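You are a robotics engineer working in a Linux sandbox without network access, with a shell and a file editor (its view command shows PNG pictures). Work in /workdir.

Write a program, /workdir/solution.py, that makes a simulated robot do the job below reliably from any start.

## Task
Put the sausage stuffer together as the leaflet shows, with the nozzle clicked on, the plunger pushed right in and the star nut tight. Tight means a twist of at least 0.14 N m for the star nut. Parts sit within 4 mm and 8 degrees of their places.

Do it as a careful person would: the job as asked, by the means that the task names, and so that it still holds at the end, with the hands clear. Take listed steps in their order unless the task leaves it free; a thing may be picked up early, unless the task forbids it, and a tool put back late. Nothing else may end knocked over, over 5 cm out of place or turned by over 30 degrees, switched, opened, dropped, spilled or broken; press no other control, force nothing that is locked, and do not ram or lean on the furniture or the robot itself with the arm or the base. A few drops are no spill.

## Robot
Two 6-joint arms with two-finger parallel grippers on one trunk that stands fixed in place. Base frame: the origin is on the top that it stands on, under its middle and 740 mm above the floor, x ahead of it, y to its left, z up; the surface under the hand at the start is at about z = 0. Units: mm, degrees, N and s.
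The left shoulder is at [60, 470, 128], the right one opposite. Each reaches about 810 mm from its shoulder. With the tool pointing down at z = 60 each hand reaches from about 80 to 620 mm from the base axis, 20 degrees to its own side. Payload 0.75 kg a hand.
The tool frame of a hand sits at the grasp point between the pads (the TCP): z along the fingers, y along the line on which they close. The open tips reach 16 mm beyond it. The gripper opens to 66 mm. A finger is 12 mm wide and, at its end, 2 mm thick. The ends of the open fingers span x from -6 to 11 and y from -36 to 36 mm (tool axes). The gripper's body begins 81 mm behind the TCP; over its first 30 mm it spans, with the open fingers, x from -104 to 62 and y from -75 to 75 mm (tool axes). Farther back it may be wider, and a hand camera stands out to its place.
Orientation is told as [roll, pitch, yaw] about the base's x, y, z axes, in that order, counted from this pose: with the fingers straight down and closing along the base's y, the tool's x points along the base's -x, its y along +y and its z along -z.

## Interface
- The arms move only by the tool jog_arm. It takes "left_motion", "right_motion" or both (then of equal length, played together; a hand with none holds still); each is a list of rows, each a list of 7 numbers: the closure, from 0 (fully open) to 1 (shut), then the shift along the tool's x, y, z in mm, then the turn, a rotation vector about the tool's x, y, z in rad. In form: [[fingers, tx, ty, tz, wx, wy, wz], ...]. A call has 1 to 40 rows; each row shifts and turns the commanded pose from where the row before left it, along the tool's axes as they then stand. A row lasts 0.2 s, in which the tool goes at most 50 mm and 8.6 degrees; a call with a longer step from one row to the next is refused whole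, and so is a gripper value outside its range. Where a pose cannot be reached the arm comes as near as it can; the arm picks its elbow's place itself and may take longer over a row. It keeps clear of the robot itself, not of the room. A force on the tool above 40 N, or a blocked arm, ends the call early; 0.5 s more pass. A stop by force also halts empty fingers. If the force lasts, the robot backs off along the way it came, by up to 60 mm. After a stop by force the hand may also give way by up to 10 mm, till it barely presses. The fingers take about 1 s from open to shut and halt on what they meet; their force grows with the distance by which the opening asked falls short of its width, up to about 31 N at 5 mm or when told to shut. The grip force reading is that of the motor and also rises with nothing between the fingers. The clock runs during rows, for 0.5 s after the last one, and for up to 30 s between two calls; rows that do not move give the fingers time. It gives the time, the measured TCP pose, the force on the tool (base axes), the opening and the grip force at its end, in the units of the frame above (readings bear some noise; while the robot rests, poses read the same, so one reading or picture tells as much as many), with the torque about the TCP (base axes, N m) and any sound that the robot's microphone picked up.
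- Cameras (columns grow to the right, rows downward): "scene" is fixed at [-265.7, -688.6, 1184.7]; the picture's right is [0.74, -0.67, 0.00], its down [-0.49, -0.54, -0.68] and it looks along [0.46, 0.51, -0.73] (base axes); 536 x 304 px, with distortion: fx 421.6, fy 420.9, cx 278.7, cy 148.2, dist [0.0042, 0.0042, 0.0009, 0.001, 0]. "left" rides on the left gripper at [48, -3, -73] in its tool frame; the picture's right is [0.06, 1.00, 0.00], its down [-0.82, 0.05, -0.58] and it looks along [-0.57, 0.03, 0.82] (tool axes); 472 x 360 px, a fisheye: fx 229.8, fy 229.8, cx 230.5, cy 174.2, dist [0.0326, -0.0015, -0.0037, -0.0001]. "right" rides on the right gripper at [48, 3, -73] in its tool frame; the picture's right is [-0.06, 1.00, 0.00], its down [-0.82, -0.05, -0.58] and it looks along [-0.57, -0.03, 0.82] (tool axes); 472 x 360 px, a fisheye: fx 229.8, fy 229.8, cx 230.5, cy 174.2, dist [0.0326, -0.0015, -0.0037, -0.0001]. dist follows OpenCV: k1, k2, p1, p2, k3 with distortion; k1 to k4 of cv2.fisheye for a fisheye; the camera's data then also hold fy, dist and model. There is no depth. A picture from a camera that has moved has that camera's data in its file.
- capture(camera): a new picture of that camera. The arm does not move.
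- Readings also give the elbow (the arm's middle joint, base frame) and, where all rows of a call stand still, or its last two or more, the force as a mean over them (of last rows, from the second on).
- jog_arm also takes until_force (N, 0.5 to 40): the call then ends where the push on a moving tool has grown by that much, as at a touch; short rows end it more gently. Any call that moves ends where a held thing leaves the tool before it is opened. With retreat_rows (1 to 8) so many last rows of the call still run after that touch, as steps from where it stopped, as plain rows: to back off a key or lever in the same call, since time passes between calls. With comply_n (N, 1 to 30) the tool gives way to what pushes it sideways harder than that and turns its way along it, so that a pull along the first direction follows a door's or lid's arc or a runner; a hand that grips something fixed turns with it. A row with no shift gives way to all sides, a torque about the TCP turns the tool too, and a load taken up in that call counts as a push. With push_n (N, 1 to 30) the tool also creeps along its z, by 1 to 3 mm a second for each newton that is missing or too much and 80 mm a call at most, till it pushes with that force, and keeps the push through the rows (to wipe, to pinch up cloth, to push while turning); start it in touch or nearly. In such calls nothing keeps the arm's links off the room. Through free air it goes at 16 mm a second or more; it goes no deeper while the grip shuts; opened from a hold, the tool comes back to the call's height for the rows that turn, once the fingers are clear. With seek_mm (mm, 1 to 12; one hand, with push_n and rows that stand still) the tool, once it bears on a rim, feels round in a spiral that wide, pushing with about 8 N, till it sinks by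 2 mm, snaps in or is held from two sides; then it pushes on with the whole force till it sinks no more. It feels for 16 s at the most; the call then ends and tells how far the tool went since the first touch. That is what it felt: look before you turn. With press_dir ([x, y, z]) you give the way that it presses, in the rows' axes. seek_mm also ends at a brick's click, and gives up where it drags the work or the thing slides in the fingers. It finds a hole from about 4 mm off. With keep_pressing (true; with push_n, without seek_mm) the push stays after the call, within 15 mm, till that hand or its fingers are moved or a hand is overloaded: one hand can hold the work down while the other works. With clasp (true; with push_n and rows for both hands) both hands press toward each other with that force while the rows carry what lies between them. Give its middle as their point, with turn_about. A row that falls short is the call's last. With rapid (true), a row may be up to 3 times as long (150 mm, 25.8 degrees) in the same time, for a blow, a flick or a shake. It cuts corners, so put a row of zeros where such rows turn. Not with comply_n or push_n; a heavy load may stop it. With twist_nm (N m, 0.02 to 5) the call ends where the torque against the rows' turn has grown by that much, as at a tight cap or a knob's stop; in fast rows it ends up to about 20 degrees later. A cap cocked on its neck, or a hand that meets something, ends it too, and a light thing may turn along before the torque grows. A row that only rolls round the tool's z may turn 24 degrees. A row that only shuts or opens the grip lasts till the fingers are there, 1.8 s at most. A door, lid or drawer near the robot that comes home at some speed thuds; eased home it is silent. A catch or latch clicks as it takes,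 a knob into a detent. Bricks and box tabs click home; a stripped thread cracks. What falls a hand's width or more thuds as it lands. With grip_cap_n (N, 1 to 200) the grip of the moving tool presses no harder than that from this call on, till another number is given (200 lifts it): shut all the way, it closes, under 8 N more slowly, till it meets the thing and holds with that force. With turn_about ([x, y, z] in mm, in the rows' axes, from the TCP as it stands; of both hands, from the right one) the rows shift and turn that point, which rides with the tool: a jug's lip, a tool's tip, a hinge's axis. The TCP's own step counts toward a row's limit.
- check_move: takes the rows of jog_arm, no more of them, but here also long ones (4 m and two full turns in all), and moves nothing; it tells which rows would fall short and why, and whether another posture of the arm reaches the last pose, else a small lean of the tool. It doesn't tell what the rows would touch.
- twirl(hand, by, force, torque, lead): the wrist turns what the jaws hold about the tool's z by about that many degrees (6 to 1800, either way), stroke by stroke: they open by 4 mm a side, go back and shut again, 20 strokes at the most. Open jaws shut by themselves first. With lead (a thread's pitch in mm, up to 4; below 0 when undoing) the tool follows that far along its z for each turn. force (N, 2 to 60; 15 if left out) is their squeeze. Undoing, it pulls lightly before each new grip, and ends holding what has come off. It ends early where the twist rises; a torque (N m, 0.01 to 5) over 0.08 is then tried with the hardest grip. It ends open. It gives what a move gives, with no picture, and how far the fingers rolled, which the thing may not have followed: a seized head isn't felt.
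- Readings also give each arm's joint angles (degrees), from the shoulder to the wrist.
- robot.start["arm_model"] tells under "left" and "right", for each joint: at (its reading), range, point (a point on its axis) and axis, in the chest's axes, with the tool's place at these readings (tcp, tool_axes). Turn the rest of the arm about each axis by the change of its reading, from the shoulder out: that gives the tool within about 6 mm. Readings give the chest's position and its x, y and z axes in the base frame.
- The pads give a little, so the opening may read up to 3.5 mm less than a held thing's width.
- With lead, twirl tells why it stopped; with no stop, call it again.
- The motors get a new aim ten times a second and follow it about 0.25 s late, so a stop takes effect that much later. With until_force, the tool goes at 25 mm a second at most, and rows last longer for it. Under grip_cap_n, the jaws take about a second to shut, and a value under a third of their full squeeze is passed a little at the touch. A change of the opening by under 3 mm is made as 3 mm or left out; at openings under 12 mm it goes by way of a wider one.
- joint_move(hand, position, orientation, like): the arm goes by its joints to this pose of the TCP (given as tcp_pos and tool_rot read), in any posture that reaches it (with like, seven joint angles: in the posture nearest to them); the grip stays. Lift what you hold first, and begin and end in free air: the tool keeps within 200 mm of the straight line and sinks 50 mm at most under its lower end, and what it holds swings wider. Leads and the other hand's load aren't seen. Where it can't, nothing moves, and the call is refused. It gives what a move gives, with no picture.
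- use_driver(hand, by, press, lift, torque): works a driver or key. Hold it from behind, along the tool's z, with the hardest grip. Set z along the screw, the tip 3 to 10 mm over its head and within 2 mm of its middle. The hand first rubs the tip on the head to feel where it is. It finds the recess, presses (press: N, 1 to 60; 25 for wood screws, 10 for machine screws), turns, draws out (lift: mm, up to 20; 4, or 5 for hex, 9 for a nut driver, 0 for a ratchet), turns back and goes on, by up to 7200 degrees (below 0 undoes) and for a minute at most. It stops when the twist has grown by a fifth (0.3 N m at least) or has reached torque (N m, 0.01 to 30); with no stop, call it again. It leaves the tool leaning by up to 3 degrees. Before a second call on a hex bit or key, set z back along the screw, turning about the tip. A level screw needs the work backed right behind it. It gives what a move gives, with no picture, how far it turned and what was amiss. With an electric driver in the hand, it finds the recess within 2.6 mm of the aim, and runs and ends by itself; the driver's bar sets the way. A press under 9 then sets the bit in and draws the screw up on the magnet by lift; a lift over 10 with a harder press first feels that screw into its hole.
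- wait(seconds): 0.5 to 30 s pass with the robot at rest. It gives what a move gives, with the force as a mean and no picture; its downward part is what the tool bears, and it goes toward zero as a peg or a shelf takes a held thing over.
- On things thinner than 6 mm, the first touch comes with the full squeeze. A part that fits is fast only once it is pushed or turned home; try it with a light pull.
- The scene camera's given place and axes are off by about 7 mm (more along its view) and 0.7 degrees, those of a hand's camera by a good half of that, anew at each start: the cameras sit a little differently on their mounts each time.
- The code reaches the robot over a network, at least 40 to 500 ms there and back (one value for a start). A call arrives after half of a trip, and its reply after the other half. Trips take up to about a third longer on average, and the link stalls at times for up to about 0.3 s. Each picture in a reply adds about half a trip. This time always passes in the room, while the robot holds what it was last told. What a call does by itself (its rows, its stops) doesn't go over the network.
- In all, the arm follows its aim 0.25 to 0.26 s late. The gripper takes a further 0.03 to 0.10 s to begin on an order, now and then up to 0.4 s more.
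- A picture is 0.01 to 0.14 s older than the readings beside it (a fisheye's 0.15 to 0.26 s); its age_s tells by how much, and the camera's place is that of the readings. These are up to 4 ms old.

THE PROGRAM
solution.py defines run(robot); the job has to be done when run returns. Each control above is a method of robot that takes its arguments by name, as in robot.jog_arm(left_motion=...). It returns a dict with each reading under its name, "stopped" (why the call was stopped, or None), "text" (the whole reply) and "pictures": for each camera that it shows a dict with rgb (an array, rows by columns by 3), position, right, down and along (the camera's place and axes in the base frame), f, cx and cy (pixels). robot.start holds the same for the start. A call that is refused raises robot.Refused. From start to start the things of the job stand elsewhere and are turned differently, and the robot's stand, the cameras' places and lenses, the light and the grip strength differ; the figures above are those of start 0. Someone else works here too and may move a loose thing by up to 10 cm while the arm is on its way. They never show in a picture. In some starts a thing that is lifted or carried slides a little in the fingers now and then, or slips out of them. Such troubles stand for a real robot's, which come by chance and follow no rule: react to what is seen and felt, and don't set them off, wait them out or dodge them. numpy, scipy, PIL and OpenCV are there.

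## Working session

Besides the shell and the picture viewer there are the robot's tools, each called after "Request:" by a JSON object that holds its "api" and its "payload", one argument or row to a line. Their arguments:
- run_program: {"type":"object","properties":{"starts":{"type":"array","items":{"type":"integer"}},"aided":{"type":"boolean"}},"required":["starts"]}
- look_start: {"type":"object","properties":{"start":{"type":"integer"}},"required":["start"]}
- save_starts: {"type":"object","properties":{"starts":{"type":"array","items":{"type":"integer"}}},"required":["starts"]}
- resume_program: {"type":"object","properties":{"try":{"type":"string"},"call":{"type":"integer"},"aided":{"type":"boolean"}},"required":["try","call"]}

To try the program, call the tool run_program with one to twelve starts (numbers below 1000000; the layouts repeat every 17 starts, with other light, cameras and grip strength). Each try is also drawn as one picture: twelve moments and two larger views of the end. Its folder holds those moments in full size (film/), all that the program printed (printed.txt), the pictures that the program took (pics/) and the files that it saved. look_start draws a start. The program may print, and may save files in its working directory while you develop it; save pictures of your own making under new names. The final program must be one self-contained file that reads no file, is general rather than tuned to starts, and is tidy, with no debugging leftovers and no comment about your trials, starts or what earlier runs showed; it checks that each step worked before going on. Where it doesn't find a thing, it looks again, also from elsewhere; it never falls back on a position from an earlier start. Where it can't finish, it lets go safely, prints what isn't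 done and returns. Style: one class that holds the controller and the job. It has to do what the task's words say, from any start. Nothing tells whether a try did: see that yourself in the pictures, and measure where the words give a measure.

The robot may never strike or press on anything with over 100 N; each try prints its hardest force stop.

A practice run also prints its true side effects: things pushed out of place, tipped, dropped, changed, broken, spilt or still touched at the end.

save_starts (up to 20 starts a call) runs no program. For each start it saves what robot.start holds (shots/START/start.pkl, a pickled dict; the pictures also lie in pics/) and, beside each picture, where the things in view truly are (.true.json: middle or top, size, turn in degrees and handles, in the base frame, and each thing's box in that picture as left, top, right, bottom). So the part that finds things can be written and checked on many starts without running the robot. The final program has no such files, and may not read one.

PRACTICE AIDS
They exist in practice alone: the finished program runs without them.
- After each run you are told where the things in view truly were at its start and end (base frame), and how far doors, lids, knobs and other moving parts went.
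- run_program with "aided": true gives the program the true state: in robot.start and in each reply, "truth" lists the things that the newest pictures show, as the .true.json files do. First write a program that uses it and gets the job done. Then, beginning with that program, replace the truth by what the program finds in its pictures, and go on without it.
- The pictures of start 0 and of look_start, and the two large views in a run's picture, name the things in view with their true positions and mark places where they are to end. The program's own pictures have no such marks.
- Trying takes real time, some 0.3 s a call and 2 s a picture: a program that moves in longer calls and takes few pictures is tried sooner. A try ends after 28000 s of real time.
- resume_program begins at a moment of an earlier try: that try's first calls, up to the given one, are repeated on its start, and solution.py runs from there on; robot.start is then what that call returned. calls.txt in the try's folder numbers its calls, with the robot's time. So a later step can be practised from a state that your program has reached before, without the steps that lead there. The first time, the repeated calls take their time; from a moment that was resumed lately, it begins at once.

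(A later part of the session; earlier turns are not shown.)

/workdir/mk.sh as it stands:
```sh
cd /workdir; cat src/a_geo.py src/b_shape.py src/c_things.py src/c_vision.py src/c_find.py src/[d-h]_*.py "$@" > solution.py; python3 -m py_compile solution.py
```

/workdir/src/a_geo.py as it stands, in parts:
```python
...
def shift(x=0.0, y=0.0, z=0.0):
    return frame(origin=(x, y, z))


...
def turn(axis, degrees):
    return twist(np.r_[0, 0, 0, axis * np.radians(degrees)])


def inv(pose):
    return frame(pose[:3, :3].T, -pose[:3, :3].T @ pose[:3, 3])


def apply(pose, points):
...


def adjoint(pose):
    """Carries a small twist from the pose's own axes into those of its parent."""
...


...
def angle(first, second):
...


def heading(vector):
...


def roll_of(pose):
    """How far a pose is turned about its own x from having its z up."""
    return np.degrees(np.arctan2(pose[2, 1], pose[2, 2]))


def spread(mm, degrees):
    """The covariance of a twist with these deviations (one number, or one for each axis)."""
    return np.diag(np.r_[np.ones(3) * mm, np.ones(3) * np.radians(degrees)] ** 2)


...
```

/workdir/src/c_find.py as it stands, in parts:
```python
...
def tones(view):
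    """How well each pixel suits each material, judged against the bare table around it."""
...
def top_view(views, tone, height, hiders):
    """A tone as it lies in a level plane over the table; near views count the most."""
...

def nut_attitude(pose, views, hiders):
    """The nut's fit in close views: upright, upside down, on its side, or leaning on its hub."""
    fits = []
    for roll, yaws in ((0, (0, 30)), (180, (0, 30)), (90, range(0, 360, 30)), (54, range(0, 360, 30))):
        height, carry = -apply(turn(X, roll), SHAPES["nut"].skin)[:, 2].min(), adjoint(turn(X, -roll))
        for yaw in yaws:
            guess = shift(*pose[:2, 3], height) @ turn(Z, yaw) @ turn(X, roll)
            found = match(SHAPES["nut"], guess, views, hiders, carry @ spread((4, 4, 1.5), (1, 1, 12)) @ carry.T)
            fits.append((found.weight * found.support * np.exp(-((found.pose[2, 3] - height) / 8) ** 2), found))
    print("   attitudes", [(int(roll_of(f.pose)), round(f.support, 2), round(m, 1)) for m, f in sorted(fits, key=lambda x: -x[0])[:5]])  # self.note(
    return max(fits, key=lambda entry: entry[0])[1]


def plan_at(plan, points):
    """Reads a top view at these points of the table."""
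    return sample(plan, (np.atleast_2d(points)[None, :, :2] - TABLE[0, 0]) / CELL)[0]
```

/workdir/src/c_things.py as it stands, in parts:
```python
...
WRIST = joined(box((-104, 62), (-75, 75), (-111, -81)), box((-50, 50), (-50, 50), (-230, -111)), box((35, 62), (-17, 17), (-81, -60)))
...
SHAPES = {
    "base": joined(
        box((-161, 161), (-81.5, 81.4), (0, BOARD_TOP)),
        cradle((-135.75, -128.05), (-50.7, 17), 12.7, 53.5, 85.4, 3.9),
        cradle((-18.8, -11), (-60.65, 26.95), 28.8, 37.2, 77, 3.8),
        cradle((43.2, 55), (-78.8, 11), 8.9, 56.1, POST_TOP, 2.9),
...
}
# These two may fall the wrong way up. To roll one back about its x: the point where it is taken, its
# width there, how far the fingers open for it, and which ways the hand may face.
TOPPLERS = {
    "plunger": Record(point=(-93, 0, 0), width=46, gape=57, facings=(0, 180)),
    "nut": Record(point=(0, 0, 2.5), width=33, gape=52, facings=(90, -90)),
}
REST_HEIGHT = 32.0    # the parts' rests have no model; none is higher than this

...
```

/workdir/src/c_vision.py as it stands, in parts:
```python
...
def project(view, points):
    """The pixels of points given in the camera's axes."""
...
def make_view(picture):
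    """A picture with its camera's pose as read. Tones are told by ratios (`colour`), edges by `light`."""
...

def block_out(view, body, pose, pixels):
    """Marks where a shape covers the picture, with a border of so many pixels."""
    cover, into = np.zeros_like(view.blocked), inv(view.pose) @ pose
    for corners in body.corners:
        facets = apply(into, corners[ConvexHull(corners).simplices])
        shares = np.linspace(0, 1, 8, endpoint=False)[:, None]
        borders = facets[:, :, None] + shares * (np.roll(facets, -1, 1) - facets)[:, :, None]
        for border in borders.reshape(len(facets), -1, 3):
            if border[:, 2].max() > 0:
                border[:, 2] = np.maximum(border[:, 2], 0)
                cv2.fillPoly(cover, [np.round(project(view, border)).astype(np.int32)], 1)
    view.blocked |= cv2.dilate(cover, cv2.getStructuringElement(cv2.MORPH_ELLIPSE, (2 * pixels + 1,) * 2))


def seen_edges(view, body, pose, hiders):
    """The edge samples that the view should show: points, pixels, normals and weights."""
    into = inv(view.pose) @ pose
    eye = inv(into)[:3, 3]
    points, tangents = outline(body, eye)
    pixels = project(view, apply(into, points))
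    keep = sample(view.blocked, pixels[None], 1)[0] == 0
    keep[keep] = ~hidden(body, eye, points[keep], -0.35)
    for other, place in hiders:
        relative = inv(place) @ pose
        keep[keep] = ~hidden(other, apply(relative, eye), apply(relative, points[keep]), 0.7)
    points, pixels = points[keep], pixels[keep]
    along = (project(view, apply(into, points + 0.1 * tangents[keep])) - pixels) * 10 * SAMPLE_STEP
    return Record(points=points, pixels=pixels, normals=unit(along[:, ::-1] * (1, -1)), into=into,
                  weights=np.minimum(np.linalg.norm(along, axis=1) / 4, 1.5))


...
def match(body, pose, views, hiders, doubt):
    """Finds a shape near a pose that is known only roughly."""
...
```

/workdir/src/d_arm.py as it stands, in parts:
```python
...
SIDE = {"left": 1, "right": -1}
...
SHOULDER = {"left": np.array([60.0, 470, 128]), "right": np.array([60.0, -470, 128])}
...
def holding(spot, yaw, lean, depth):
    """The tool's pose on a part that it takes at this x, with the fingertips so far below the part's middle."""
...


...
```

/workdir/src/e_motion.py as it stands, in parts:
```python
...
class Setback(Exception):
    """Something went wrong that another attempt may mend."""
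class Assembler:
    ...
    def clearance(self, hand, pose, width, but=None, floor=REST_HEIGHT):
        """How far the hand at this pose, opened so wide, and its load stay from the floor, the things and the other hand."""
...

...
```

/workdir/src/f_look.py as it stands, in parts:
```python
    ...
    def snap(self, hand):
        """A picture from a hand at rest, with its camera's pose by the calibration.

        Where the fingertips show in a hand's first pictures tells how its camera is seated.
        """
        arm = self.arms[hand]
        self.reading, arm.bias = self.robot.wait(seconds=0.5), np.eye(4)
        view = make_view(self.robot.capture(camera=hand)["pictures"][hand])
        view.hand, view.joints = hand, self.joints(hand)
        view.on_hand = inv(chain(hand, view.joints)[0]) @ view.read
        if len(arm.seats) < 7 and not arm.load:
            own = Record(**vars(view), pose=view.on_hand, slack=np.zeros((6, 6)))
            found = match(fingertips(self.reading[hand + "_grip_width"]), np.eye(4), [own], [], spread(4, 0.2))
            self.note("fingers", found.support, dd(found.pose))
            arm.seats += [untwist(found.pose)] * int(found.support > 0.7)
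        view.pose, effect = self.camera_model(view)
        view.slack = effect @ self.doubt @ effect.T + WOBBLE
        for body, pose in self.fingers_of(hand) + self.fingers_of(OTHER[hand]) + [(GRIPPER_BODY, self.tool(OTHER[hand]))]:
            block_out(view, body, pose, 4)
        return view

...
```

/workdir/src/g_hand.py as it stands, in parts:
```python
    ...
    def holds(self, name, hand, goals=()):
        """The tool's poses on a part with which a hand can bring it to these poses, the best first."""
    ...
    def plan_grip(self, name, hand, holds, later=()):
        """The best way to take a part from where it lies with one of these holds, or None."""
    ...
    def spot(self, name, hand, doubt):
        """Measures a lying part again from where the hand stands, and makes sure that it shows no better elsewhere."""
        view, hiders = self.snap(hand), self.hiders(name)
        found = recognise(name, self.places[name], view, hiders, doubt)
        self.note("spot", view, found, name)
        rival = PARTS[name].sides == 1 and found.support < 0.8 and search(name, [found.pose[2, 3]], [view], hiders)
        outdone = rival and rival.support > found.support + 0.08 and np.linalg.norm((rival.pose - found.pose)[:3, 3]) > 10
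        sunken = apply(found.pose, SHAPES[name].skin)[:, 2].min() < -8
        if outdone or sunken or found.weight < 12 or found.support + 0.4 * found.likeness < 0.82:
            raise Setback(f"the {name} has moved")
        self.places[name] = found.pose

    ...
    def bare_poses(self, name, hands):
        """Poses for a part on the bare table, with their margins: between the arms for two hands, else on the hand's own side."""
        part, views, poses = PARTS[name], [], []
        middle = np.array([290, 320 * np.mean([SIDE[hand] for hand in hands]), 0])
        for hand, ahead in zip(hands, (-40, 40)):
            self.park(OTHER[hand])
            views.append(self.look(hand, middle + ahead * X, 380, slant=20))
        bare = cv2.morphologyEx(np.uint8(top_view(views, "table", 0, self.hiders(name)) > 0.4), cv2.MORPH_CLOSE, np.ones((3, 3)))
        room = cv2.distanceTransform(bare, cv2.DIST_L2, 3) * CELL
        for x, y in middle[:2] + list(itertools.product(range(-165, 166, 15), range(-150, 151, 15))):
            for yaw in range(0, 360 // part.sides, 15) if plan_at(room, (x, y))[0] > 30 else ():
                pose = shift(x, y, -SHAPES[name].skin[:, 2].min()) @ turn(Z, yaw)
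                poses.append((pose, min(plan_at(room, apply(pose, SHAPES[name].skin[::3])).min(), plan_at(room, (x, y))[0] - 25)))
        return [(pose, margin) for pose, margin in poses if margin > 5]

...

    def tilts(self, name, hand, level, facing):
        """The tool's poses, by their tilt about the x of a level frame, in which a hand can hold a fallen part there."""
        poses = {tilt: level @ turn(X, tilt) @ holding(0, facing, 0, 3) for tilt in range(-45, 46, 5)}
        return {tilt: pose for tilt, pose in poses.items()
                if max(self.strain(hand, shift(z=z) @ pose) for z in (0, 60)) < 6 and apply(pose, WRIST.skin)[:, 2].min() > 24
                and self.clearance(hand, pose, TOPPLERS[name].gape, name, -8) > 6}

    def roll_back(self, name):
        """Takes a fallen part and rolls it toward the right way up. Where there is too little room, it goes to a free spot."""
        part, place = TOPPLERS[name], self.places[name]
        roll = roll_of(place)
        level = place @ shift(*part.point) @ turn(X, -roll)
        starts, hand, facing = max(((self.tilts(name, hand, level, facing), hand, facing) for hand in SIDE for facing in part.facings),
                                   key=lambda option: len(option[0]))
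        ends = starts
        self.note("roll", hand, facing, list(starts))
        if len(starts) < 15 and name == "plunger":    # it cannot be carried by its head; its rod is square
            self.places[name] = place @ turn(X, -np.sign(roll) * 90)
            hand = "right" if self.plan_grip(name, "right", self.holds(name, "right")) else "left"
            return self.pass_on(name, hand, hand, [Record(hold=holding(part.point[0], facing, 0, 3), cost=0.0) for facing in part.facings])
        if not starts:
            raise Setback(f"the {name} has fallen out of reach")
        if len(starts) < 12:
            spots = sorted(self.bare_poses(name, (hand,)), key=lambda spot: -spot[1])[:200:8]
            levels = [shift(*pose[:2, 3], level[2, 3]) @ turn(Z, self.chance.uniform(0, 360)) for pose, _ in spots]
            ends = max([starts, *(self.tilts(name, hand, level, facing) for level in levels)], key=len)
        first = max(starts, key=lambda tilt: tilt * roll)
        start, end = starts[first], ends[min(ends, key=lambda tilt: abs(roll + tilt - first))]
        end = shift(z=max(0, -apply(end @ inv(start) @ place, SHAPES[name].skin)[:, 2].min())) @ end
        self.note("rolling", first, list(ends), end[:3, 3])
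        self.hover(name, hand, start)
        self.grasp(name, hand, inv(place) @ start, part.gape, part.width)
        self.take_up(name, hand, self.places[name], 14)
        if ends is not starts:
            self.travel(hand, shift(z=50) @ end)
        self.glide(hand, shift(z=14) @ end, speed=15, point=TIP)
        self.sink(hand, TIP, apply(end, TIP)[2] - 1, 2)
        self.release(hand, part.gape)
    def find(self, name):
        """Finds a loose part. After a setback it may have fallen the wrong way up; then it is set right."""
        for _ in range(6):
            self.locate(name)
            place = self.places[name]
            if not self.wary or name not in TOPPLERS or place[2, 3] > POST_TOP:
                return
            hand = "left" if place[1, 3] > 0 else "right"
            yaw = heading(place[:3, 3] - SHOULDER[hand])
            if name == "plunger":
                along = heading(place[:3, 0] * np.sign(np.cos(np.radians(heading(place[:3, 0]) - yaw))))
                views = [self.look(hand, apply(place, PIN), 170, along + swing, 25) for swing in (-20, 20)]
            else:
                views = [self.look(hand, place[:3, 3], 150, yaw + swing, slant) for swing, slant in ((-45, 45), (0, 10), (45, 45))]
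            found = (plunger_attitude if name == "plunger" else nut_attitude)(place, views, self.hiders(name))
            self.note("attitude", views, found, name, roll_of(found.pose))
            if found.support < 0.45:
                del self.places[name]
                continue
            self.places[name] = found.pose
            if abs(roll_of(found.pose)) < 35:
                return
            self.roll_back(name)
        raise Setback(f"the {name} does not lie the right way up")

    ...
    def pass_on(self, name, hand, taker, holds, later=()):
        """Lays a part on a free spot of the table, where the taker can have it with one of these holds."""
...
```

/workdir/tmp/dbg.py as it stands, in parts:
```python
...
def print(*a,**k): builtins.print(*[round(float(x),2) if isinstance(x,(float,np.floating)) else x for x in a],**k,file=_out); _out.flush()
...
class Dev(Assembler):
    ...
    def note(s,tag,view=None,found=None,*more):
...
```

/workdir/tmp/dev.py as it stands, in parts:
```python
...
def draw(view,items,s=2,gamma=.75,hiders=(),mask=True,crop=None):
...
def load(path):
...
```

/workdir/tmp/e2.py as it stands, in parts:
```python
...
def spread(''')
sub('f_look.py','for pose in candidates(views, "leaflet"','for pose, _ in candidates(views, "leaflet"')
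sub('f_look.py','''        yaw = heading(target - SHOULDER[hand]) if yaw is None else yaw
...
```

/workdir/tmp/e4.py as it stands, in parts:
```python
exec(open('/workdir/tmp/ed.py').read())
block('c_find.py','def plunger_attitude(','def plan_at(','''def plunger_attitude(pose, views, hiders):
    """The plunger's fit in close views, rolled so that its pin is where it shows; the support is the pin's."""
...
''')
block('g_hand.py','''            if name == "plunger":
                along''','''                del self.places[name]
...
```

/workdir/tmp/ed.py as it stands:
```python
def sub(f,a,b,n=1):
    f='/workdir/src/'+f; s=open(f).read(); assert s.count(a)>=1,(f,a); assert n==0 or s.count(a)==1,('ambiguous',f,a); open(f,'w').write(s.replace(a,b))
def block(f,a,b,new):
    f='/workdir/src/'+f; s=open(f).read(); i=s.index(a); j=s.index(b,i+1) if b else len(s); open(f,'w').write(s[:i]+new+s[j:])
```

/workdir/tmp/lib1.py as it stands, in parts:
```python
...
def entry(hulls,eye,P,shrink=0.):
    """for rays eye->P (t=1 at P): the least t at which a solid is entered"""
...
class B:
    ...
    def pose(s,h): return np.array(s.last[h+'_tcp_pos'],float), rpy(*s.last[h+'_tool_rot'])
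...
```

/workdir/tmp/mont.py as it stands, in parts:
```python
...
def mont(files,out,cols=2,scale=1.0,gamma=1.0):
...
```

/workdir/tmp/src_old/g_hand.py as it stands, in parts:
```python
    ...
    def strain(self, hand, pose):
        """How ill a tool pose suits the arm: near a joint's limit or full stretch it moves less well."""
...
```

View /workdir/tmp/a.png

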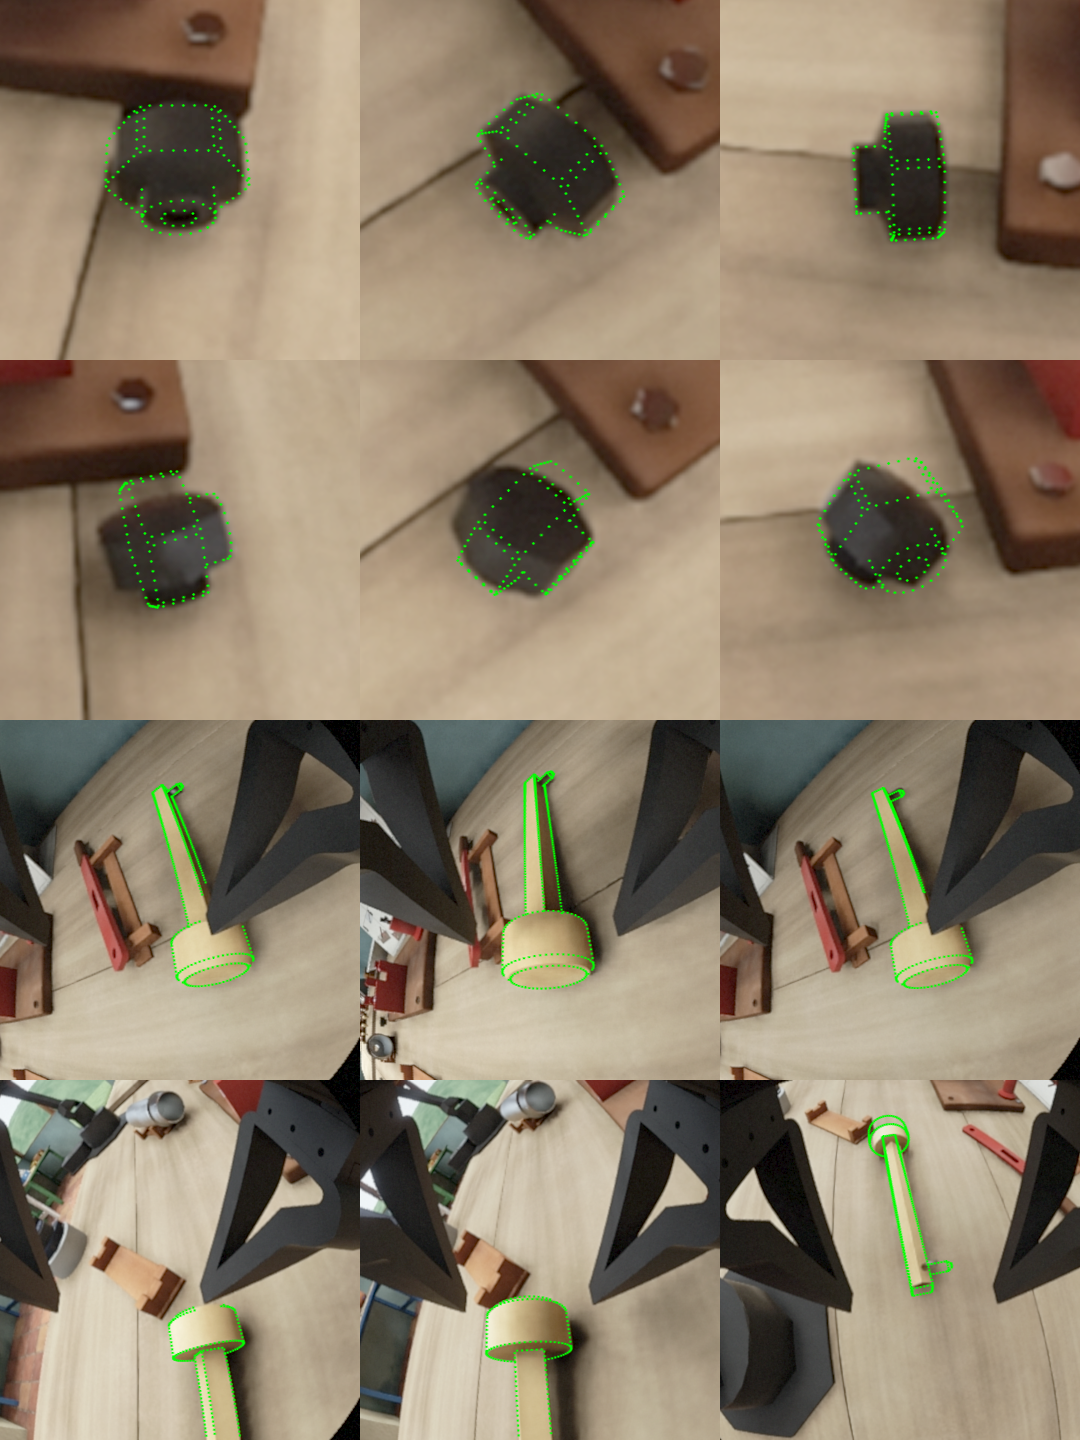

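```bash
cd /workdir && cat > tmp/e5.py <<'E'
exec(open('/workdir/tmp/ed.py').read())
block('c_vision.py','def block_out(','def seen_edges(','''def cover(view, body, pose, border=0):
    """Where a shape covers the picture, with a border of so many pixels."""
    covered, into = np.zeros_like(view.blocked), inv(view.pose) @ pose
    for corners in body.corners:
        facets = apply(into, corners[ConvexHull(corners).simplices])
        shares = np.linspace(0, 1, 8, endpoint=False)[:, None]
        outlines = facets[:, :, None] + shares * (np.roll(facets, -1, 1) - facets)[:, :, None]
        for points in outlines.reshape(len(facets), -1, 3):
            if points[:, 2].max() > 0:
                points[:, 2] = np.maximum(points[:, 2], 0)
                cv2.fillPoly(covered, [np.round(project(view, points)).astype(np.int32)], 1)
    return cv2.dilate(covered, cv2.getStructuringElement(cv2.MORPH_ELLIPSE, (2 * border + 1,) * 2))


''')
sub('f_look.py','block_out(view, body, pose, 4)','view.blocked |= cover(view, body, pose, 4)')
block('c_find.py','def nut_attitude(','def plan_at(','''def nut_attitude(pose, views, hiders):
    """The nut's fit in close views: upright, upside down, on its side, or leaning on its hub.

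    Its inner edges are black on black, so its support is how well it covers the black in the pictures.
    """
    body, fits, outward = SHAPES["nut"], [], heading(pose[:3, 3] - SHOULDER[views[0].hand])
    windows = [cover(view, body, pose, 14) > view.blocked for view in views]
    black = np.concatenate([tones(view)["black"][window] for view, window in zip(views, windows)])
    for roll, yaws in ((0, (-15, 15)), (180, (-15, 15)), (90, range(0, 360, 30)), (54, range(0, 360, 30))):
        height, carry = -apply(turn(X, roll), body.skin)[:, 2].min(), adjoint(turn(X, -roll))
        for yaw in yaws:
            guess = shift(*pose[:2, 3], height) @ turn(Z, outward + yaw) @ turn(X, roll)
            found = match(body, guess, views, hiders, carry @ spread((4, 4, 1.5), (1, 1, 12)) @ carry.T)
            covered = np.concatenate([cover(view, body, found.pose)[window] for view, window in zip(views, windows)])
            found.support = np.minimum(black, covered).sum() / (np.maximum(black, covered).sum() + 1)
            fits.append(found)
    print("   attitudes", [(int(roll_of(f.pose)), int(heading(f.pose[:, 0])), round(float(f.support), 2), round(float(f.pose[2, 3]))) for f in sorted(fits, key=lambda f: -f.support)[:5]])  # self.note(
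    return max(fits, key=lambda found: found.support)


''')
E
python3 tmp/e5.py; cat > tmp/t_iou.py <<'E'
exec(open('/workdir/tmp/dev.py').read())
import re
for run in sys.argv[1:]:
    d=pickle.load(open(f'/workdir/runs/{run}/log.pkl','rb')); L=open(f'/workdir/runs/{run}/dbg.txt',errors='ignore').read()
    for m in list(re.finditer(r'attitude#(\d+),(\d+),(\d+) .* nut (\S+)',L))[:7]:
        vs=[d['views'][int(m[k])] for k in (1,2,3)]
        for v in vs: w=make_view(v.lens); v.colour,v.light=w.colour,w.light
        P=vs[0].places['nut']; hid=[(SHAPES[n],p) for n,p in v.places.items() if n!='nut']
        print(run[-2:],m[1],m[4][:4],end=''); nut_attitude(P,vs,hid)
E
export OMP_NUM_THREADS=1 OPENBLAS_NUM_THREADS=1; time (python3 tmp/t_iou.py 042_start47 042_start43 > tmp/o1 2>&1 & python3 tmp/t_iou.py 042_start44 > tmp/o2 2>&1; wait); cat tmp/o1 tmp/o2
```

```text
47 35 90.6   attitudes [(0, -79, 0.73, 12), (54, -118, 0.71, 13), (179, -77, 0.71, 18), (53, -143, 0.7, 14), (90, 56, 0.7, 16)]
47 42 89.8   attitudes [(51, -179, 0.7, 13), (54, -177, 0.7, 13), (53, -152, 0.69, 12), (54, -109, 0.69, 13), (1, -20, 0.69, 10)]
47 47 -178   attitudes [(89, 29, 0.77, 14), (86, -128, 0.75, 14), (54, 168, 0.74, 9), (90, 53, 0.74, 14), (89, 17, 0.74, 15)]
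47 52 90.6   attitudes [(54, -96, 0.71, 13), (54, -115, 0.71, 12), (53, -123, 0.71, 11), (53, -179, 0.71, 13), (52, 174, 0.71, 13)]
47 57 89.1   attitudes [(87, -122, 0.75, 14), (89, 55, 0.75, 15), (87, -122, 0.74, 15), (89, 22, 0.74, 15), (-178, -36, 0.74, 16)]
47 64 53.7   attitudes [(51, -175, 0.74, 10), (51, 179, 0.74, 9), (53, -105, 0.73, 14), (86, -125, 0.73, 14), (87, -122, 0.72, 15)]
47 69 90.1   attitudes [(54, -113, 0.71, 13), (51, -177, 0.7, 13), (54, -172, 0.7, 12), (54, -93, 0.7, 13), (54, -139, 0.7, 13)]
43 35 179.   attitudes [(56, -66, 0.88, 6), (179, -15, 0.88, 12), (179, -14, 0.88, 12), (55, -144, 0.87, 7), (0, -15, 0.87, 5)]
43 43 179.   attitudes [(-179, -99, 0.88, 13), (179, -40, 0.88, 13), (53, -159, 0.88, 8), (0, -40, 0.88, 6), (51, -94, 0.87, 8)]
43 51 179.   attitudes [(1, -27, 0.89, 6), (-178, -27, 0.88, 13), (179, -27, 0.88, 13), (2, -27, 0.88, 6), (52, -89, 0.87, 7)]
43 59 178.   attitudes [(179, 5, 0.88, 12), (-179, -51, 0.87, 13), (1, -51, 0.87, 5), (51, -111, 0.87, 7), (53, -125, 0.87, 8)]
43 67 51.6   attitudes [(50, -167, 0.86, 13), (55, 179, 0.86, 13), (50, 141, 0.85, 12), (179, 20, 0.84, 14), (179, -37, 0.84, 15)]
43 74 -0.1   attitudes [(1, 7, 0.89, 9), (-178, 7, 0.89, 17), (179, -51, 0.89, 17), (0, -51, 0.88, 9), (51, -51, 0.88, 10)]
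43 136 179.   attitudes [(179, -25, 0.89, 12), (-1, -25, 0.89, 4), (-179, 33, 0.88, 12), (0, 33, 0.88, 5), (52, -82, 0.87, 6)]
44 61 179.   attitudes [(-179, -44, 0.86, 13), (179, 13, 0.86, 13), (52, -116, 0.86, 7), (0, -45, 0.86, 6), (55, -118, 0.86, 7)]
44 68 178.   attitudes [(178, 11, 0.86, 12), (-179, -46, 0.86, 12), (0, 12, 0.86, 5), (0, -47, 0.86, 5), (51, -163, 0.85, 7)]
44 76 179.   attitudes [(-179, -47, 0.89, 12), (0, 11, 0.88, 4), (179, 11, 0.88, 12), (0, -47, 0.88, 5), (53, -103, 0.87, 7)]
44 84 178.   attitudes [(0, -20, 0.87, 6), (179, -20, 0.86, 13), (179, -19, 0.86, 13), (53, -77, 0.86, 7), (1, -19, 0.86, 6)]
44 91 89.6   attitudes [(89, 35, 0.83, 14), (89, 35, 0.83, 15), (89, -5, 0.73, 14), (89, 78, 0.73, 14), (178, -24, 0.72, 17)]
44 98 89.7   attitudes [(89, -149, 0.83, 18), (89, -148, 0.83, 18), (90, -149, 0.83, 18), (88, 64, 0.76, 17), (89, 56, 0.75, 17)]
44 105 -0.1   attitudes [(178, 26, 0.86, 18), (53, -97, 0.86, 13), (53, -84, 0.86, 12), (179, -32, 0.86, 18), (0, 26, 0.86, 11)]
real	1m27.671s
user	2m9.424s
sys	0m1.429s
```

```bash
cd /workdir && cat > tmp/e6.py <<'E'
exec(open('/workdir/tmp/ed.py').read())
block('c_find.py','def nut_attitude(','def plan_at(','''def nut_attitude(pose, views, hiders):
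    """The nut's fit in close views: upright, upside down, on its side, or leaning on its hub."""
    body, fits, outward = SHAPES["nut"], [], heading(pose[:3, 3] - SHOULDER[views[0].hand])
    for roll, yaws in ((0, (-15, 15)), (180, (-10, 10)), (90, range(0, 360, 30)), (54, range(0, 360, 30))):
        height, carry = -apply(turn(X, roll), body.skin)[:, 2].min(), adjoint(turn(X, -roll))
        for yaw in yaws:
            guess = shift(*pose[:2, 3], height) @ turn(Z, outward + yaw) @ turn(X, roll)
            found = match(body, guess, views, hiders, carry @ spread((4, 4, 1.5), (1, 1, 12)) @ carry.T)
            fits.append((found.support * np.sqrt(found.weight) * np.exp(-((found.pose[2, 3] - height) / 10) ** 2), found))
    print("   attitudes", [(int(roll_of(f.pose)), int(heading(f.pose[:, 0])), round(float(f.support), 2), round(float(m), 1)) for m, f in sorted(fits, key=lambda x: -x[0])[:5]])  # self.note(
    return max(fits, key=lambda entry: entry[0])[1]


''')
block('g_hand.py','    def tilts(','        first = max(starts','''    def tilts(self, name, hand, level, facing):
        """The tool's poses, by their tilt about the x of a level frame, in which a hand can hold a fallen part there."""
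        poses = {}
        for tilt in range(-45, 46, 5):
            pose = level @ turn(X, tilt) @ holding(0, facing, 0, 3)
            wrist = apply(pose, WRIST.skin[::5])
            if (max(self.strain(hand, shift(z=z) @ pose) for z in (0, 60)) < 6
                    and (wrist[:, 2] > np.where(plan_at(self.wood, wrist) > 0.5, REST_HEIGHT, 8)).all()
                    and self.clearance(hand, pose, TOPPLERS[name].gape, name, -8) > 6):
                poses[tilt] = pose
        return poses

    def roll_back(self, name):
        """Takes a fallen part and rolls it toward the right way up. Where there is too little room, it goes to a free spot."""
        part, place = TOPPLERS[name], self.places[name]
        roll = roll_of(place)
        level = place @ shift(*part.point) @ turn(X, -roll)
        starts, hand, facing = max(((self.tilts(name, hand, level, facing), hand, facing) for hand in SIDE for facing in part.facings),
                                   key=lambda option: len(option[0]))
        ends, cramped = starts, not starts or max(starts) - min(starts) < min(abs(roll) - 15, 70)
        self.note("roll", hand, facing, list(starts))
        if cramped and name == "plunger":    # it cannot be carried by its head, but its rod is square
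            self.places[name] = place @ turn(X, -90 * round(roll / 90))
            hand = "right" if self.plan_grip(name, "right", self.holds(name, "right")) else "left"
            heads = [Record(hold=holding(part.point[0], facing, 0, 3), cost=0.0) for facing in part.facings]
            return self.pass_on(name, hand, hand, heads)
        if not starts:
            raise Setback(f"the {name} has fallen out of reach")
        if cramped:    # a hand tilts best sideways, at half its reach
            spots = [pose[:3, 3] for pose, _ in sorted(self.bare_poses(name, (hand,)), key=lambda spot: -spot[1])[::4]]
            levels = [shift(*spot[:2], level[2, 3]) @ turn(Z, heading(spot - SHOULDER[hand]) + yaw) for spot in spots for yaw in (0, 180)
                      if 310 < np.linalg.norm((spot - SHOULDER[hand])[:2]) < 460]
            ends = max([starts, *(self.tilts(name, hand, level, facing) for level in levels[:30])], key=len)
''')
sub('g_hand.py','''        bare = cv2.morph''','''        self.wood = np.maximum(self.wood, top_view(views, "wood", 4, []))
        bare = cv2.morph''')
sub('g_hand.py','if found.support < 0.45:','if found.support < 0.39:')
sub('g_hand.py','''        if outdone or sunken or found.weight < 12 or found.support + 0.4 * found.likeness < 0.82:''','''        fallen = name in TOPPLERS and abs(roll_of(found.pose)) > 35    # it is seen from the side, in the hand's shadow
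        if outdone or sunken or found.weight < 12 or found.support + 0.4 * found.likeness < (0.65 if fallen else 0.82):''')
E
python3 tmp/e6.py; export OMP_NUM_THREADS=1 OPENBLAS_NUM_THREADS=1; (python3 tmp/t_iou.py 042_start47 042_start43 > tmp/o1 2>&1 & python3 tmp/t_iou.py 042_start44 > tmp/o2 2>&1; wait); cat tmp/o1 tmp/o2 | cut -c1-130
```

```text
47 35 90.6   attitudes [(89, 12, 0.47, 5.1), (88, 12, 0.47, 5.1), (90, 12, 0.47, 5.1), (89, -168, 0.41, 3.9), (90, -167, 0.4, 3.8)
47 42 89.8   attitudes [(88, 101, 0.4, 4.0), (89, -78, 0.4, 3.9), (1, -20, 0.45, 3.8), (53, -47, 0.39, 3.6), (88, 35, 0.37, 3.5)]
47 47 -178   attitudes [(53, -37, 0.41, 3.8), (53, 15, 0.39, 3.7), (89, 17, 0.37, 3.6), (53, -115, 0.41, 3.6), (178, -69, 0.36, 3.
47 52 90.6   attitudes [(89, -77, 0.42, 4.0), (54, -115, 0.41, 3.6), (53, -123, 0.41, 3.5), (54, -96, 0.39, 3.4), (-178, -74, 0.38
47 57 89.1   attitudes [(53, -111, 0.44, 3.9), (89, 21, 0.38, 3.7), (89, 22, 0.38, 3.7), (0, -66, 0.41, 3.6), (1, -37, 0.41, 3.6)]
47 64 53.7   attitudes [(53, -105, 0.43, 3.8), (89, -74, 0.38, 3.5), (53, 115, 0.38, 3.4), (89, 104, 0.36, 3.4), (1, -77, 0.47, 3.
47 69 90.1   attitudes [(89, -77, 0.41, 3.9), (54, -113, 0.42, 3.7), (87, 33, 0.38, 3.7), (87, 38, 0.38, 3.7), (1, -16, 0.43, 3.6)
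43 35 179.   attitudes [(179, -16, 0.7, 9.2), (179, -14, 0.7, 9.2), (0, -14, 0.81, 6.3), (0, -15, 0.8, 6.1), (53, 67, 0.47, 4.7)]
43 43 179.   attitudes [(179, -40, 0.73, 9.2), (-179, -40, 0.73, 9.1), (1, -99, 0.82, 7.5), (0, -40, 0.81, 7.1), (54, -102, 0.57, 
43 51 179.   attitudes [(179, -27, 0.67, 7.9), (-178, -27, 0.67, 7.9), (2, -27, 0.76, 6.5), (1, -27, 0.75, 6.4), (91, -93, 0.48, 4
43 59 178.   attitudes [(-179, -51, 0.7, 8.3), (179, 7, 0.68, 8.1), (0, 7, 0.75, 6.2), (1, -51, 0.76, 5.9), (52, -164, 0.55, 5.4)]
43 67 51.6   attitudes [(50, -167, 0.58, 6.3), (0, -37, 0.59, 5.7), (179, -35, 0.49, 5.4), (52, -29, 0.51, 5.3), (55, 179, 0.5, 5.
43 74 -0.1   attitudes [(0, -51, 0.83, 9.3), (1, 7, 0.82, 9.1), (179, -51, 0.68, 5.9), (-179, 7, 0.68, 5.7), (90, 12, 0.51, 5.3)]
43 136 179.   attitudes [(178, -25, 0.7, 9.0), (179, -24, 0.7, 8.8), (0, 33, 0.81, 6.1), (-1, -25, 0.81, 5.8), (89, -110, 0.49, 5.
44 61 179.   attitudes [(-179, 13, 0.67, 8.1), (-179, -44, 0.67, 8.0), (0, -45, 0.77, 6.8), (0, 13, 0.75, 6.7), (53, -43, 0.46, 3.
44 68 178.   attitudes [(178, 11, 0.68, 8.5), (-179, -46, 0.67, 8.3), (0, -47, 0.75, 6.1), (0, 12, 0.76, 5.9), (51, -169, 0.51, 3.
44 76 179.   attitudes [(-179, -47, 0.65, 8.4), (-179, 11, 0.65, 8.3), (0, -47, 0.79, 6.4), (0, 11, 0.79, 6.1), (53, -171, 0.46, 4
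44 84 178.   attitudes [(-179, -20, 0.69, 8.7), (179, -19, 0.68, 8.4), (1, -19, 0.77, 7.0), (0, -20, 0.78, 6.8), (52, -151, 0.49, 
44 91 89.6   attitudes [(89, 35, 0.51, 5.9), (89, 35, 0.47, 5.1), (88, -142, 0.41, 3.9), (0, -25, 0.4, 3.4), (0, 0, 0.4, 3.4)]
44 98 89.7   attitudes [(89, -148, 0.58, 6.5), (89, -149, 0.58, 6.4), (90, -149, 0.57, 6.1), (89, 29, 0.44, 4.4), (54, -132, 0.36,
44 105 -0.1   attitudes [(0, -32, 0.76, 9.0), (0, 26, 0.76, 8.9), (53, -97, 0.49, 5.0), (53, -84, 0.47, 4.7), (50, -34, 0.45, 4.4)
```

```bash
cd /workdir && cat > tmp/t_v.py <<'E'
exec(open('/workdir/tmp/dev.py').read())
d=pickle.load(open('/workdir/runs/042_start47/log.pkl','rb')); ims=[]
vs=[d['views'][i] for i in (57,58,59)]
for v in vs: w=make_view(v.lens); v.colour,v.light=w.colour,w.light
P=vs[0].places['nut']; hid=[(SHAPES[n],p) for n,p in v.places.items() if n!='nut']; body=SHAPES['nut']; fits=[]
for roll in (40,54,70):
  for own in (0,30):
    att=turn(X,roll)@turn(Z,own); h=-apply(att,body.skin)[:,2].min(); c=adjoint(inv(att))
    for yaw in range(0,360,30):
        f=match(body,shift(*P[:2,3],h)@turn(Z,yaw)@att,vs,hid,c@spread((4,4,1.5),(6,6,12))@c.T); fits.append((f.support*f.weight**.5,roll,own,yaw,f))
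fits.sort(key=lambda x:-x[0])
for m,r,o,y,f in fits[:5]: print(round(m,1),r,o,y,round(f.support,2),f.pose[:3,3],angle(f.pose[:3,2],Z),f.pose[2,:2])
for v in vs: ims.append(draw(v,[(body,fits[0][4].pose)],3,gamma=.6,mask=False,crop=(P[:3,3],55)))
mont(ims,'/workdir/tmp/a.png',3)
E
python3 tmp/t_v.py
```

```text
7.9 54 0 30 0.65 [313.61 190.    14.09] 41.55350998906887 [0.25 0.61]
7.8 40 0 30 0.65 [313.64 190.13  14.36] 41.65525747284667 [0.26 0.61]
7.8 54 30 0 0.65 [313.59 190.17  14.48] 41.8550055897032 [0.27 0.61]
7.8 54 0 60 0.65 [313.68 190.05  14.18] 41.49387046099293 [0.26 0.61]
7.8 40 0 60 0.65 [313.73 190.05  14.07] 41.59158373652057 [0.27 0.61]
```

View /workdir/tmp/a.png

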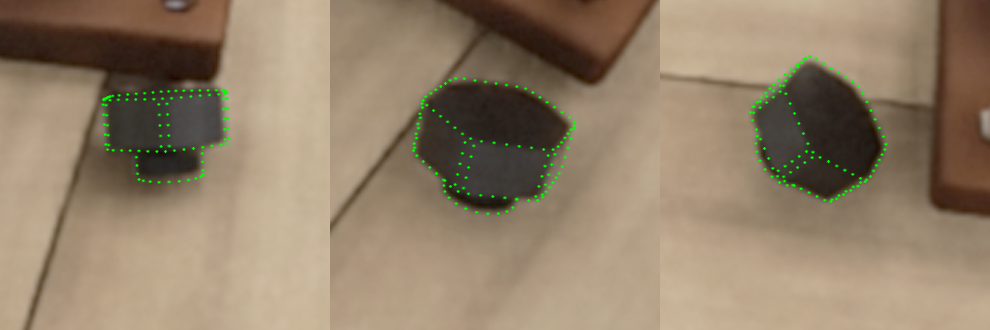

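```bash
cd /workdir && cat > tmp/e7.py <<'E'
exec(open('/workdir/tmp/ed.py').read())
block('a_geo.py','def roll_of(','def spread(','''def tilt_of(pose):
    return angle(pose[:3, 2], Z)


''')
block('c_find.py','''    for roll, yaws in ((0, (-15''','''            fits.append((found.support''','''    for tilt, yaws in ((0, (-15, 15)), (180, (-10, 10)), (90, range(0, 360, 30)), (48, range(0, 360, 30))):
        height, carry = -apply(turn(X, tilt), body.skin)[:, 2].min(), adjoint(turn(X, -tilt))
        doubt = carry @ spread((4, 4, 1.5), (5 if tilt == 48 else 1, 1, 12)) @ carry.T + spread(0, (0, 0, 12))
        for yaw in yaws:
            found = match(body, shift(*pose[:2, 3], height) @ turn(Z, outward + yaw) @ turn(X, tilt), views, hiders, doubt)
''')
sub('c_find.py','int(roll_of(f.pose))','int(tilt_of(f.pose))')
sub('g_hand.py','''        roll = roll_of(place)
        level = place @ shift(*part.point) @ turn(X, -roll)
''','''        fall = tilt_of(place)
        level = shift(*apply(place, part.point)) @ turn(Z, heading(np.cross(Z, place[:3, 2]) if fall < 160 else place[:3, 0]))
''')
sub('g_hand.py','min(abs(roll) - 15, 70)','min(fall - 15, 70)')
sub('g_hand.py','''place @ turn(X, -90 * round(roll / 90))''','''min((place @ turn(X, roll) for roll in (0, 90, -90)), key=tilt_of)''')
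sub('g_hand.py','''        first = max(starts, key=lambda tilt: tilt * roll)
        start, end = starts[first], ends[min(ends, key=lambda tilt: abs(roll + tilt - first))]
''','''        start, end = starts[max(starts)], ends[min(ends, key=lambda tilt: abs(fall + tilt - max(starts)))]
''')
sub('g_hand.py','"rolling", first,','"rolling", max(starts),')
sub('g_hand.py','name, roll_of(found.pose))','name, tilt_of(found.pose))')
sub('g_hand.py','if abs(roll_of(found.pose)) < 35:','if tilt_of(found.pose) < FALLEN:')
sub('g_hand.py','abs(roll_of(found.pose)) > 35','tilt_of(found.pose) > FALLEN')
sub('g_hand.py','if found.support < 0.39:','if found.support < 0.42:')
sub('c_things.py','''# These two may fall the wrong way up. To roll one back about its x: the point where it is taken, its
# width there, how far the fingers open for it, and which ways the hand may face.
''','''# These two may fall the wrong way up. To roll one back: the point where it is taken, its width there,
# how far the fingers open for it, and which ways the hand may face from the axis that it rolls about.
''')
sub('c_things.py','REST_HEIGHT = ','FALLEN = 32.0    # the tilt from which they count as fallen\nREST_HEIGHT = ')
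E
python3 tmp/e7.py; grep -n roll_of src/*; sh mk.sh tmp/dbg.py tmp/xc.py; export OMP_NUM_THREADS=1 OPENBLAS_NUM_THREADS=1; (python3 tmp/t_iou.py 042_start47 > tmp/o1 2>&1 & python3 tmp/t_iou.py 042_start43 > tmp/o2 2>&1; wait); cat tmp/o1 tmp/o2 | cut -c1-130
```

```text
47 35 90.6   attitudes [(90, 11, 0.53, 6.0), (87, 12, 0.51, 5.7), (87, 11, 0.5, 5.5), (90, -168, 0.46, 4.5), (95, -168, 0.44, 4.3)
47 42 89.8   attitudes [(41, 32, 0.67, 8.1), (41, 32, 0.66, 8.0), (41, -13, 0.66, 7.9), (89, 99, 0.4, 4.0), (1, -20, 0.44, 3.9)]
47 47 -178   attitudes [(42, -11, 0.6, 7.0), (41, 33, 0.61, 7.0), (41, 29, 0.61, 7.0), (48, -133, 0.43, 3.8), (47, -45, 0.4, 3.6)]
47 52 90.6   attitudes [(41, -12, 0.7, 8.6), (41, 32, 0.7, 8.5), (41, 32, 0.69, 8.4), (91, -80, 0.42, 4.1), (89, -78, 0.41, 4.0)]
47 57 89.1   attitudes [(41, 33, 0.65, 7.8), (41, 33, 0.65, 7.8), (43, -14, 0.46, 4.4), (90, 20, 0.4, 4.0), (42, 176, 0.45, 3.7)]
47 64 53.7   attitudes [(42, -12, 0.65, 7.6), (42, 33, 0.65, 7.6), (42, 33, 0.65, 7.6), (38, 109, 0.41, 3.7), (37, 61, 0.4, 3.7)]
47 69 90.1   attitudes [(41, 33, 0.69, 8.5), (41, -13, 0.68, 8.5), (41, 32, 0.68, 8.4), (51, 172, 0.44, 4.1), (54, -146, 0.44, 4.0
43 35 179.   attitudes [(179, -15, 0.71, 9.2), (179, -14, 0.7, 9.2), (1, -14, 0.81, 6.4), (0, -15, 0.8, 6.2), (41, 40, 0.52, 5.4)]
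43 43 179.   attitudes [(179, -40, 0.73, 9.2), (179, -40, 0.73, 9.1), (1, -100, 0.81, 7.4), (1, -40, 0.82, 7.1), (43, -27, 0.58, 5
43 51 179.   attitudes [(178, -27, 0.67, 7.9), (179, -28, 0.67, 7.8), (0, -28, 0.75, 6.3), (1, -27, 0.75, 6.2), (49, -153, 0.62, 5
43 59 178.   attitudes [(179, -51, 0.69, 8.3), (179, 7, 0.68, 8.2), (0, 7, 0.76, 6.2), (2, -51, 0.76, 5.9), (92, -166, 0.49, 5.0)]
43 67 51.6   attitudes [(42, -166, 0.78, 9.4), (42, 151, 0.67, 7.5), (39, -31, 0.6, 6.0), (88, 173, 0.54, 5.8), (32, 85, 0.54, 5.7
43 74 -0.1   attitudes [(2, 7, 0.82, 9.3), (1, -51, 0.83, 9.2), (50, -155, 0.6, 6.3), (43, -61, 0.62, 6.0), (91, 114, 0.54, 6.0)]
43 136 179.   attitudes [(178, -25, 0.7, 8.9), (179, -25, 0.7, 8.7), (0, 34, 0.8, 6.2), (2, -25, 0.81, 5.7), (54, -98, 0.63, 5.5)]
```

Request:
{"api": "run_program", "payload": {
  "starts": [43,44,46,47],
  "aided": true
}}

```text
start 43: the program ran to its end; ended at 1047 s after 641 calls; force stops 0; side effects: none; picture: runs/043_start43/film.png
truly, at the start (base frame, mm): stuffer barrel middle [285.0, 239.0, 42.0], turned 5.0 degrees; plunger middle [244.0, -76.0, 33.0], turned -96.0 degrees; stuffer lever middle [491.0, -247.0, 18.0], turned 20.0 degrees; sausage nozzle middle [459.0, 365.0, 30.0], turned -113.0 degrees; star nut middle [473.0, 284.0, 11.0], turned -106.0 degrees; plunger rest middle [244.0, -68.0, 14.0], turned -96.0 degrees; barrel rest middle [281.0, 241.0, 15.0], turned -85.0 degrees; nozzle rest middle [459.0, 360.0, 13.0], turned -93.0 degrees; lever rest middle [467.0, -280.0, 8.0], turned -169.0 degrees; leaflet middle [682.0, 111.0, 133.0], turned -86.0 degrees
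truly, at the end (base frame, mm): stuffer barrel middle [285.0, 239.0, 42.0], turned 5.0 degrees; plunger middle [236.0, -357.0, 19.0], turned -109.0 degrees; stuffer lever middle [489.0, -244.0, 14.0], turned 22.0 degrees; sausage nozzle middle [459.0, 365.0, 30.0], turned -113.0 degrees; star nut middle [359.0, 368.0, 11.0], turned -70.0 degrees; nozzle rest middle [459.0, 360.0, 13.0], turned -93.0 degrees; barrel rest middle [281.0, 241.0, 15.0], turned -85.0 degrees; lever rest middle [467.0, -280.0, 8.0], turned -169.0 degrees

start 44: the program ran to its end; ended at 676 s after 392 calls; force stops 0; side effects: none; picture: runs/043_start44/film.png
truly, at the start (base frame, mm): stuffer barrel middle [250.0, 193.0, 42.0], turned 34.0 degrees; plunger middle [184.0, -123.0, 33.0], turned -52.0 degrees; stuffer lever middle [443.0, -280.0, 7.0], turned -60.0 degrees; sausage nozzle middle [386.0, 302.0, 30.0], turned -82.0 degrees; star nut middle [438.0, 386.0, 11.0], turned -140.0 degrees; nozzle rest middle [389.0, 298.0, 13.0], turned -62.0 degrees; plunger rest middle [179.0, -117.0, 14.0], turned -52.0 degrees; barrel rest middle [246.0, 193.0, 15.0], turned -56.0 degrees; leaflet middle [673.0, 120.0, 133.0], turned -85.0 degrees; lever rest middle [505.0, -295.0, 8.0], turned -154.0 degrees; meat basin middle [680.0, 580.0, 36.0], turned -90.0 degrees
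truly, at the end (base frame, mm): stuffer barrel middle [250.0, 193.0, 42.0], turned 34.0 degrees; plunger middle [190.0, -124.0, 36.0], turned -50.0 degrees; stuffer lever middle [443.0, -280.0, 7.0], turned -60.0 degrees; sausage nozzle middle [386.0, 302.0, 30.0], turned -82.0 degrees; star nut middle [449.0, 393.0, 11.0], turned -165.0 degrees; nozzle rest middle [389.0, 298.0, 13.0], turned -62.0 degrees; barrel rest middle [246.0, 193.0, 15.0], turned -56.0 degrees; lever rest middle [505.0, -295.0, 8.0], turned -154.0 degrees; plunger rest middle [181.0, -116.0, 14.0], turned -51.0 degrees

start 46: the program ran to its end; ended at 2006 s after 1063 calls; force stops 0; side effects: none; picture: runs/043_start46/film.png
truly, at the start (base frame, mm): stuffer barrel middle [249.0, 262.0, 42.0], turned 19.0 degrees; plunger middle [230.0, 51.0, 33.0], turned -72.0 degrees; stuffer lever middle [469.0, -169.0, 6.0], turned -135.0 degrees; sausage nozzle middle [404.0, 423.0, 30.0], turned -115.0 degrees; star nut middle [472.0, 357.0, 11.0], turned 23.0 degrees; nozzle rest middle [403.0, 418.0, 13.0], turned -95.0 degrees; barrel rest middle [245.0, 263.0, 15.0], turned -71.0 degrees; leaflet middle [644.0, 251.0, 133.0], turned -81.0 degrees; plunger rest middle [228.0, 58.0, 14.0], turned -72.0 degrees
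truly, at the end (base frame, mm): stuffer barrel middle [249.0, 261.0, 42.0], turned 15.0 degrees; plunger middle [251.0, 468.0, 17.0], turned 121.0 degrees; stuffer lever middle [469.0, -169.0, 6.0], turned -135.0 degrees; sausage nozzle middle [404.0, 423.0, 30.0], turned -115.0 degrees; nozzle rest middle [403.0, 418.0, 13.0], turned -95.0 degrees; barrel rest middle [247.0, 263.0, 15.0], turned -73.0 degrees; leaflet middle [644.0, 251.0, 133.0], turned -81.0 degrees; lever rest middle [426.0, -114.0, 8.0], turned -152.0 degrees

start 47: the program ran to its end; ended at 1379 s after 695 calls; force stops 0; side effects: none; picture: runs/043_start47/film.png
truly, at the start (base frame, mm): stuffer barrel middle [168.0, 149.0, 42.0], turned 14.0 degrees; plunger middle [204.0, -159.0, 33.0], turned -117.0 degrees; stuffer lever middle [454.0, -303.0, 8.0], turned -104.0 degrees; sausage nozzle middle [329.0, 360.0, 30.0], turned -129.0 degrees; star nut middle [366.0, 203.0, 11.0], turned 171.0 degrees; plunger rest middle [208.0, -152.0, 14.0], turned -117.0 degrees; barrel rest middle [164.0, 150.0, 15.0], turned -76.0 degrees; leaflet middle [617.0, 65.0, 133.0], turned -96.0 degrees; lever rest middle [418.0, -291.0, 8.0], turned 172.0 degrees; nozzle rest middle [327.0, 355.0, 13.0], turned -109.0 degrees
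truly, at the end (base frame, mm): stuffer barrel middle [168.0, 149.0, 42.0], turned 14.0 degrees; plunger middle [251.0, -190.0, 18.0], turned -103.0 degrees; stuffer lever middle [454.0, -303.0, 8.0], turned -104.0 degrees; sausage nozzle middle [329.0, 360.0, 30.0], turned -129.0 degrees; star nut middle [441.0, 285.0, 11.0], turned 174.0 degrees; nozzle rest middle [327.0, 355.0, 13.0], turned -109.0 degrees; lever rest middle [418.0, -291.0, 8.0], turned 172.0 degrees; plunger rest middle [205.0, -159.0, 14.0], turned -121.0 degrees; barrel rest middle [164.0, 150.0, 15.0], turned -76.0 degrees; meat basin middle [630.0, 530.0, 36.0], turned -90.0 degrees
```

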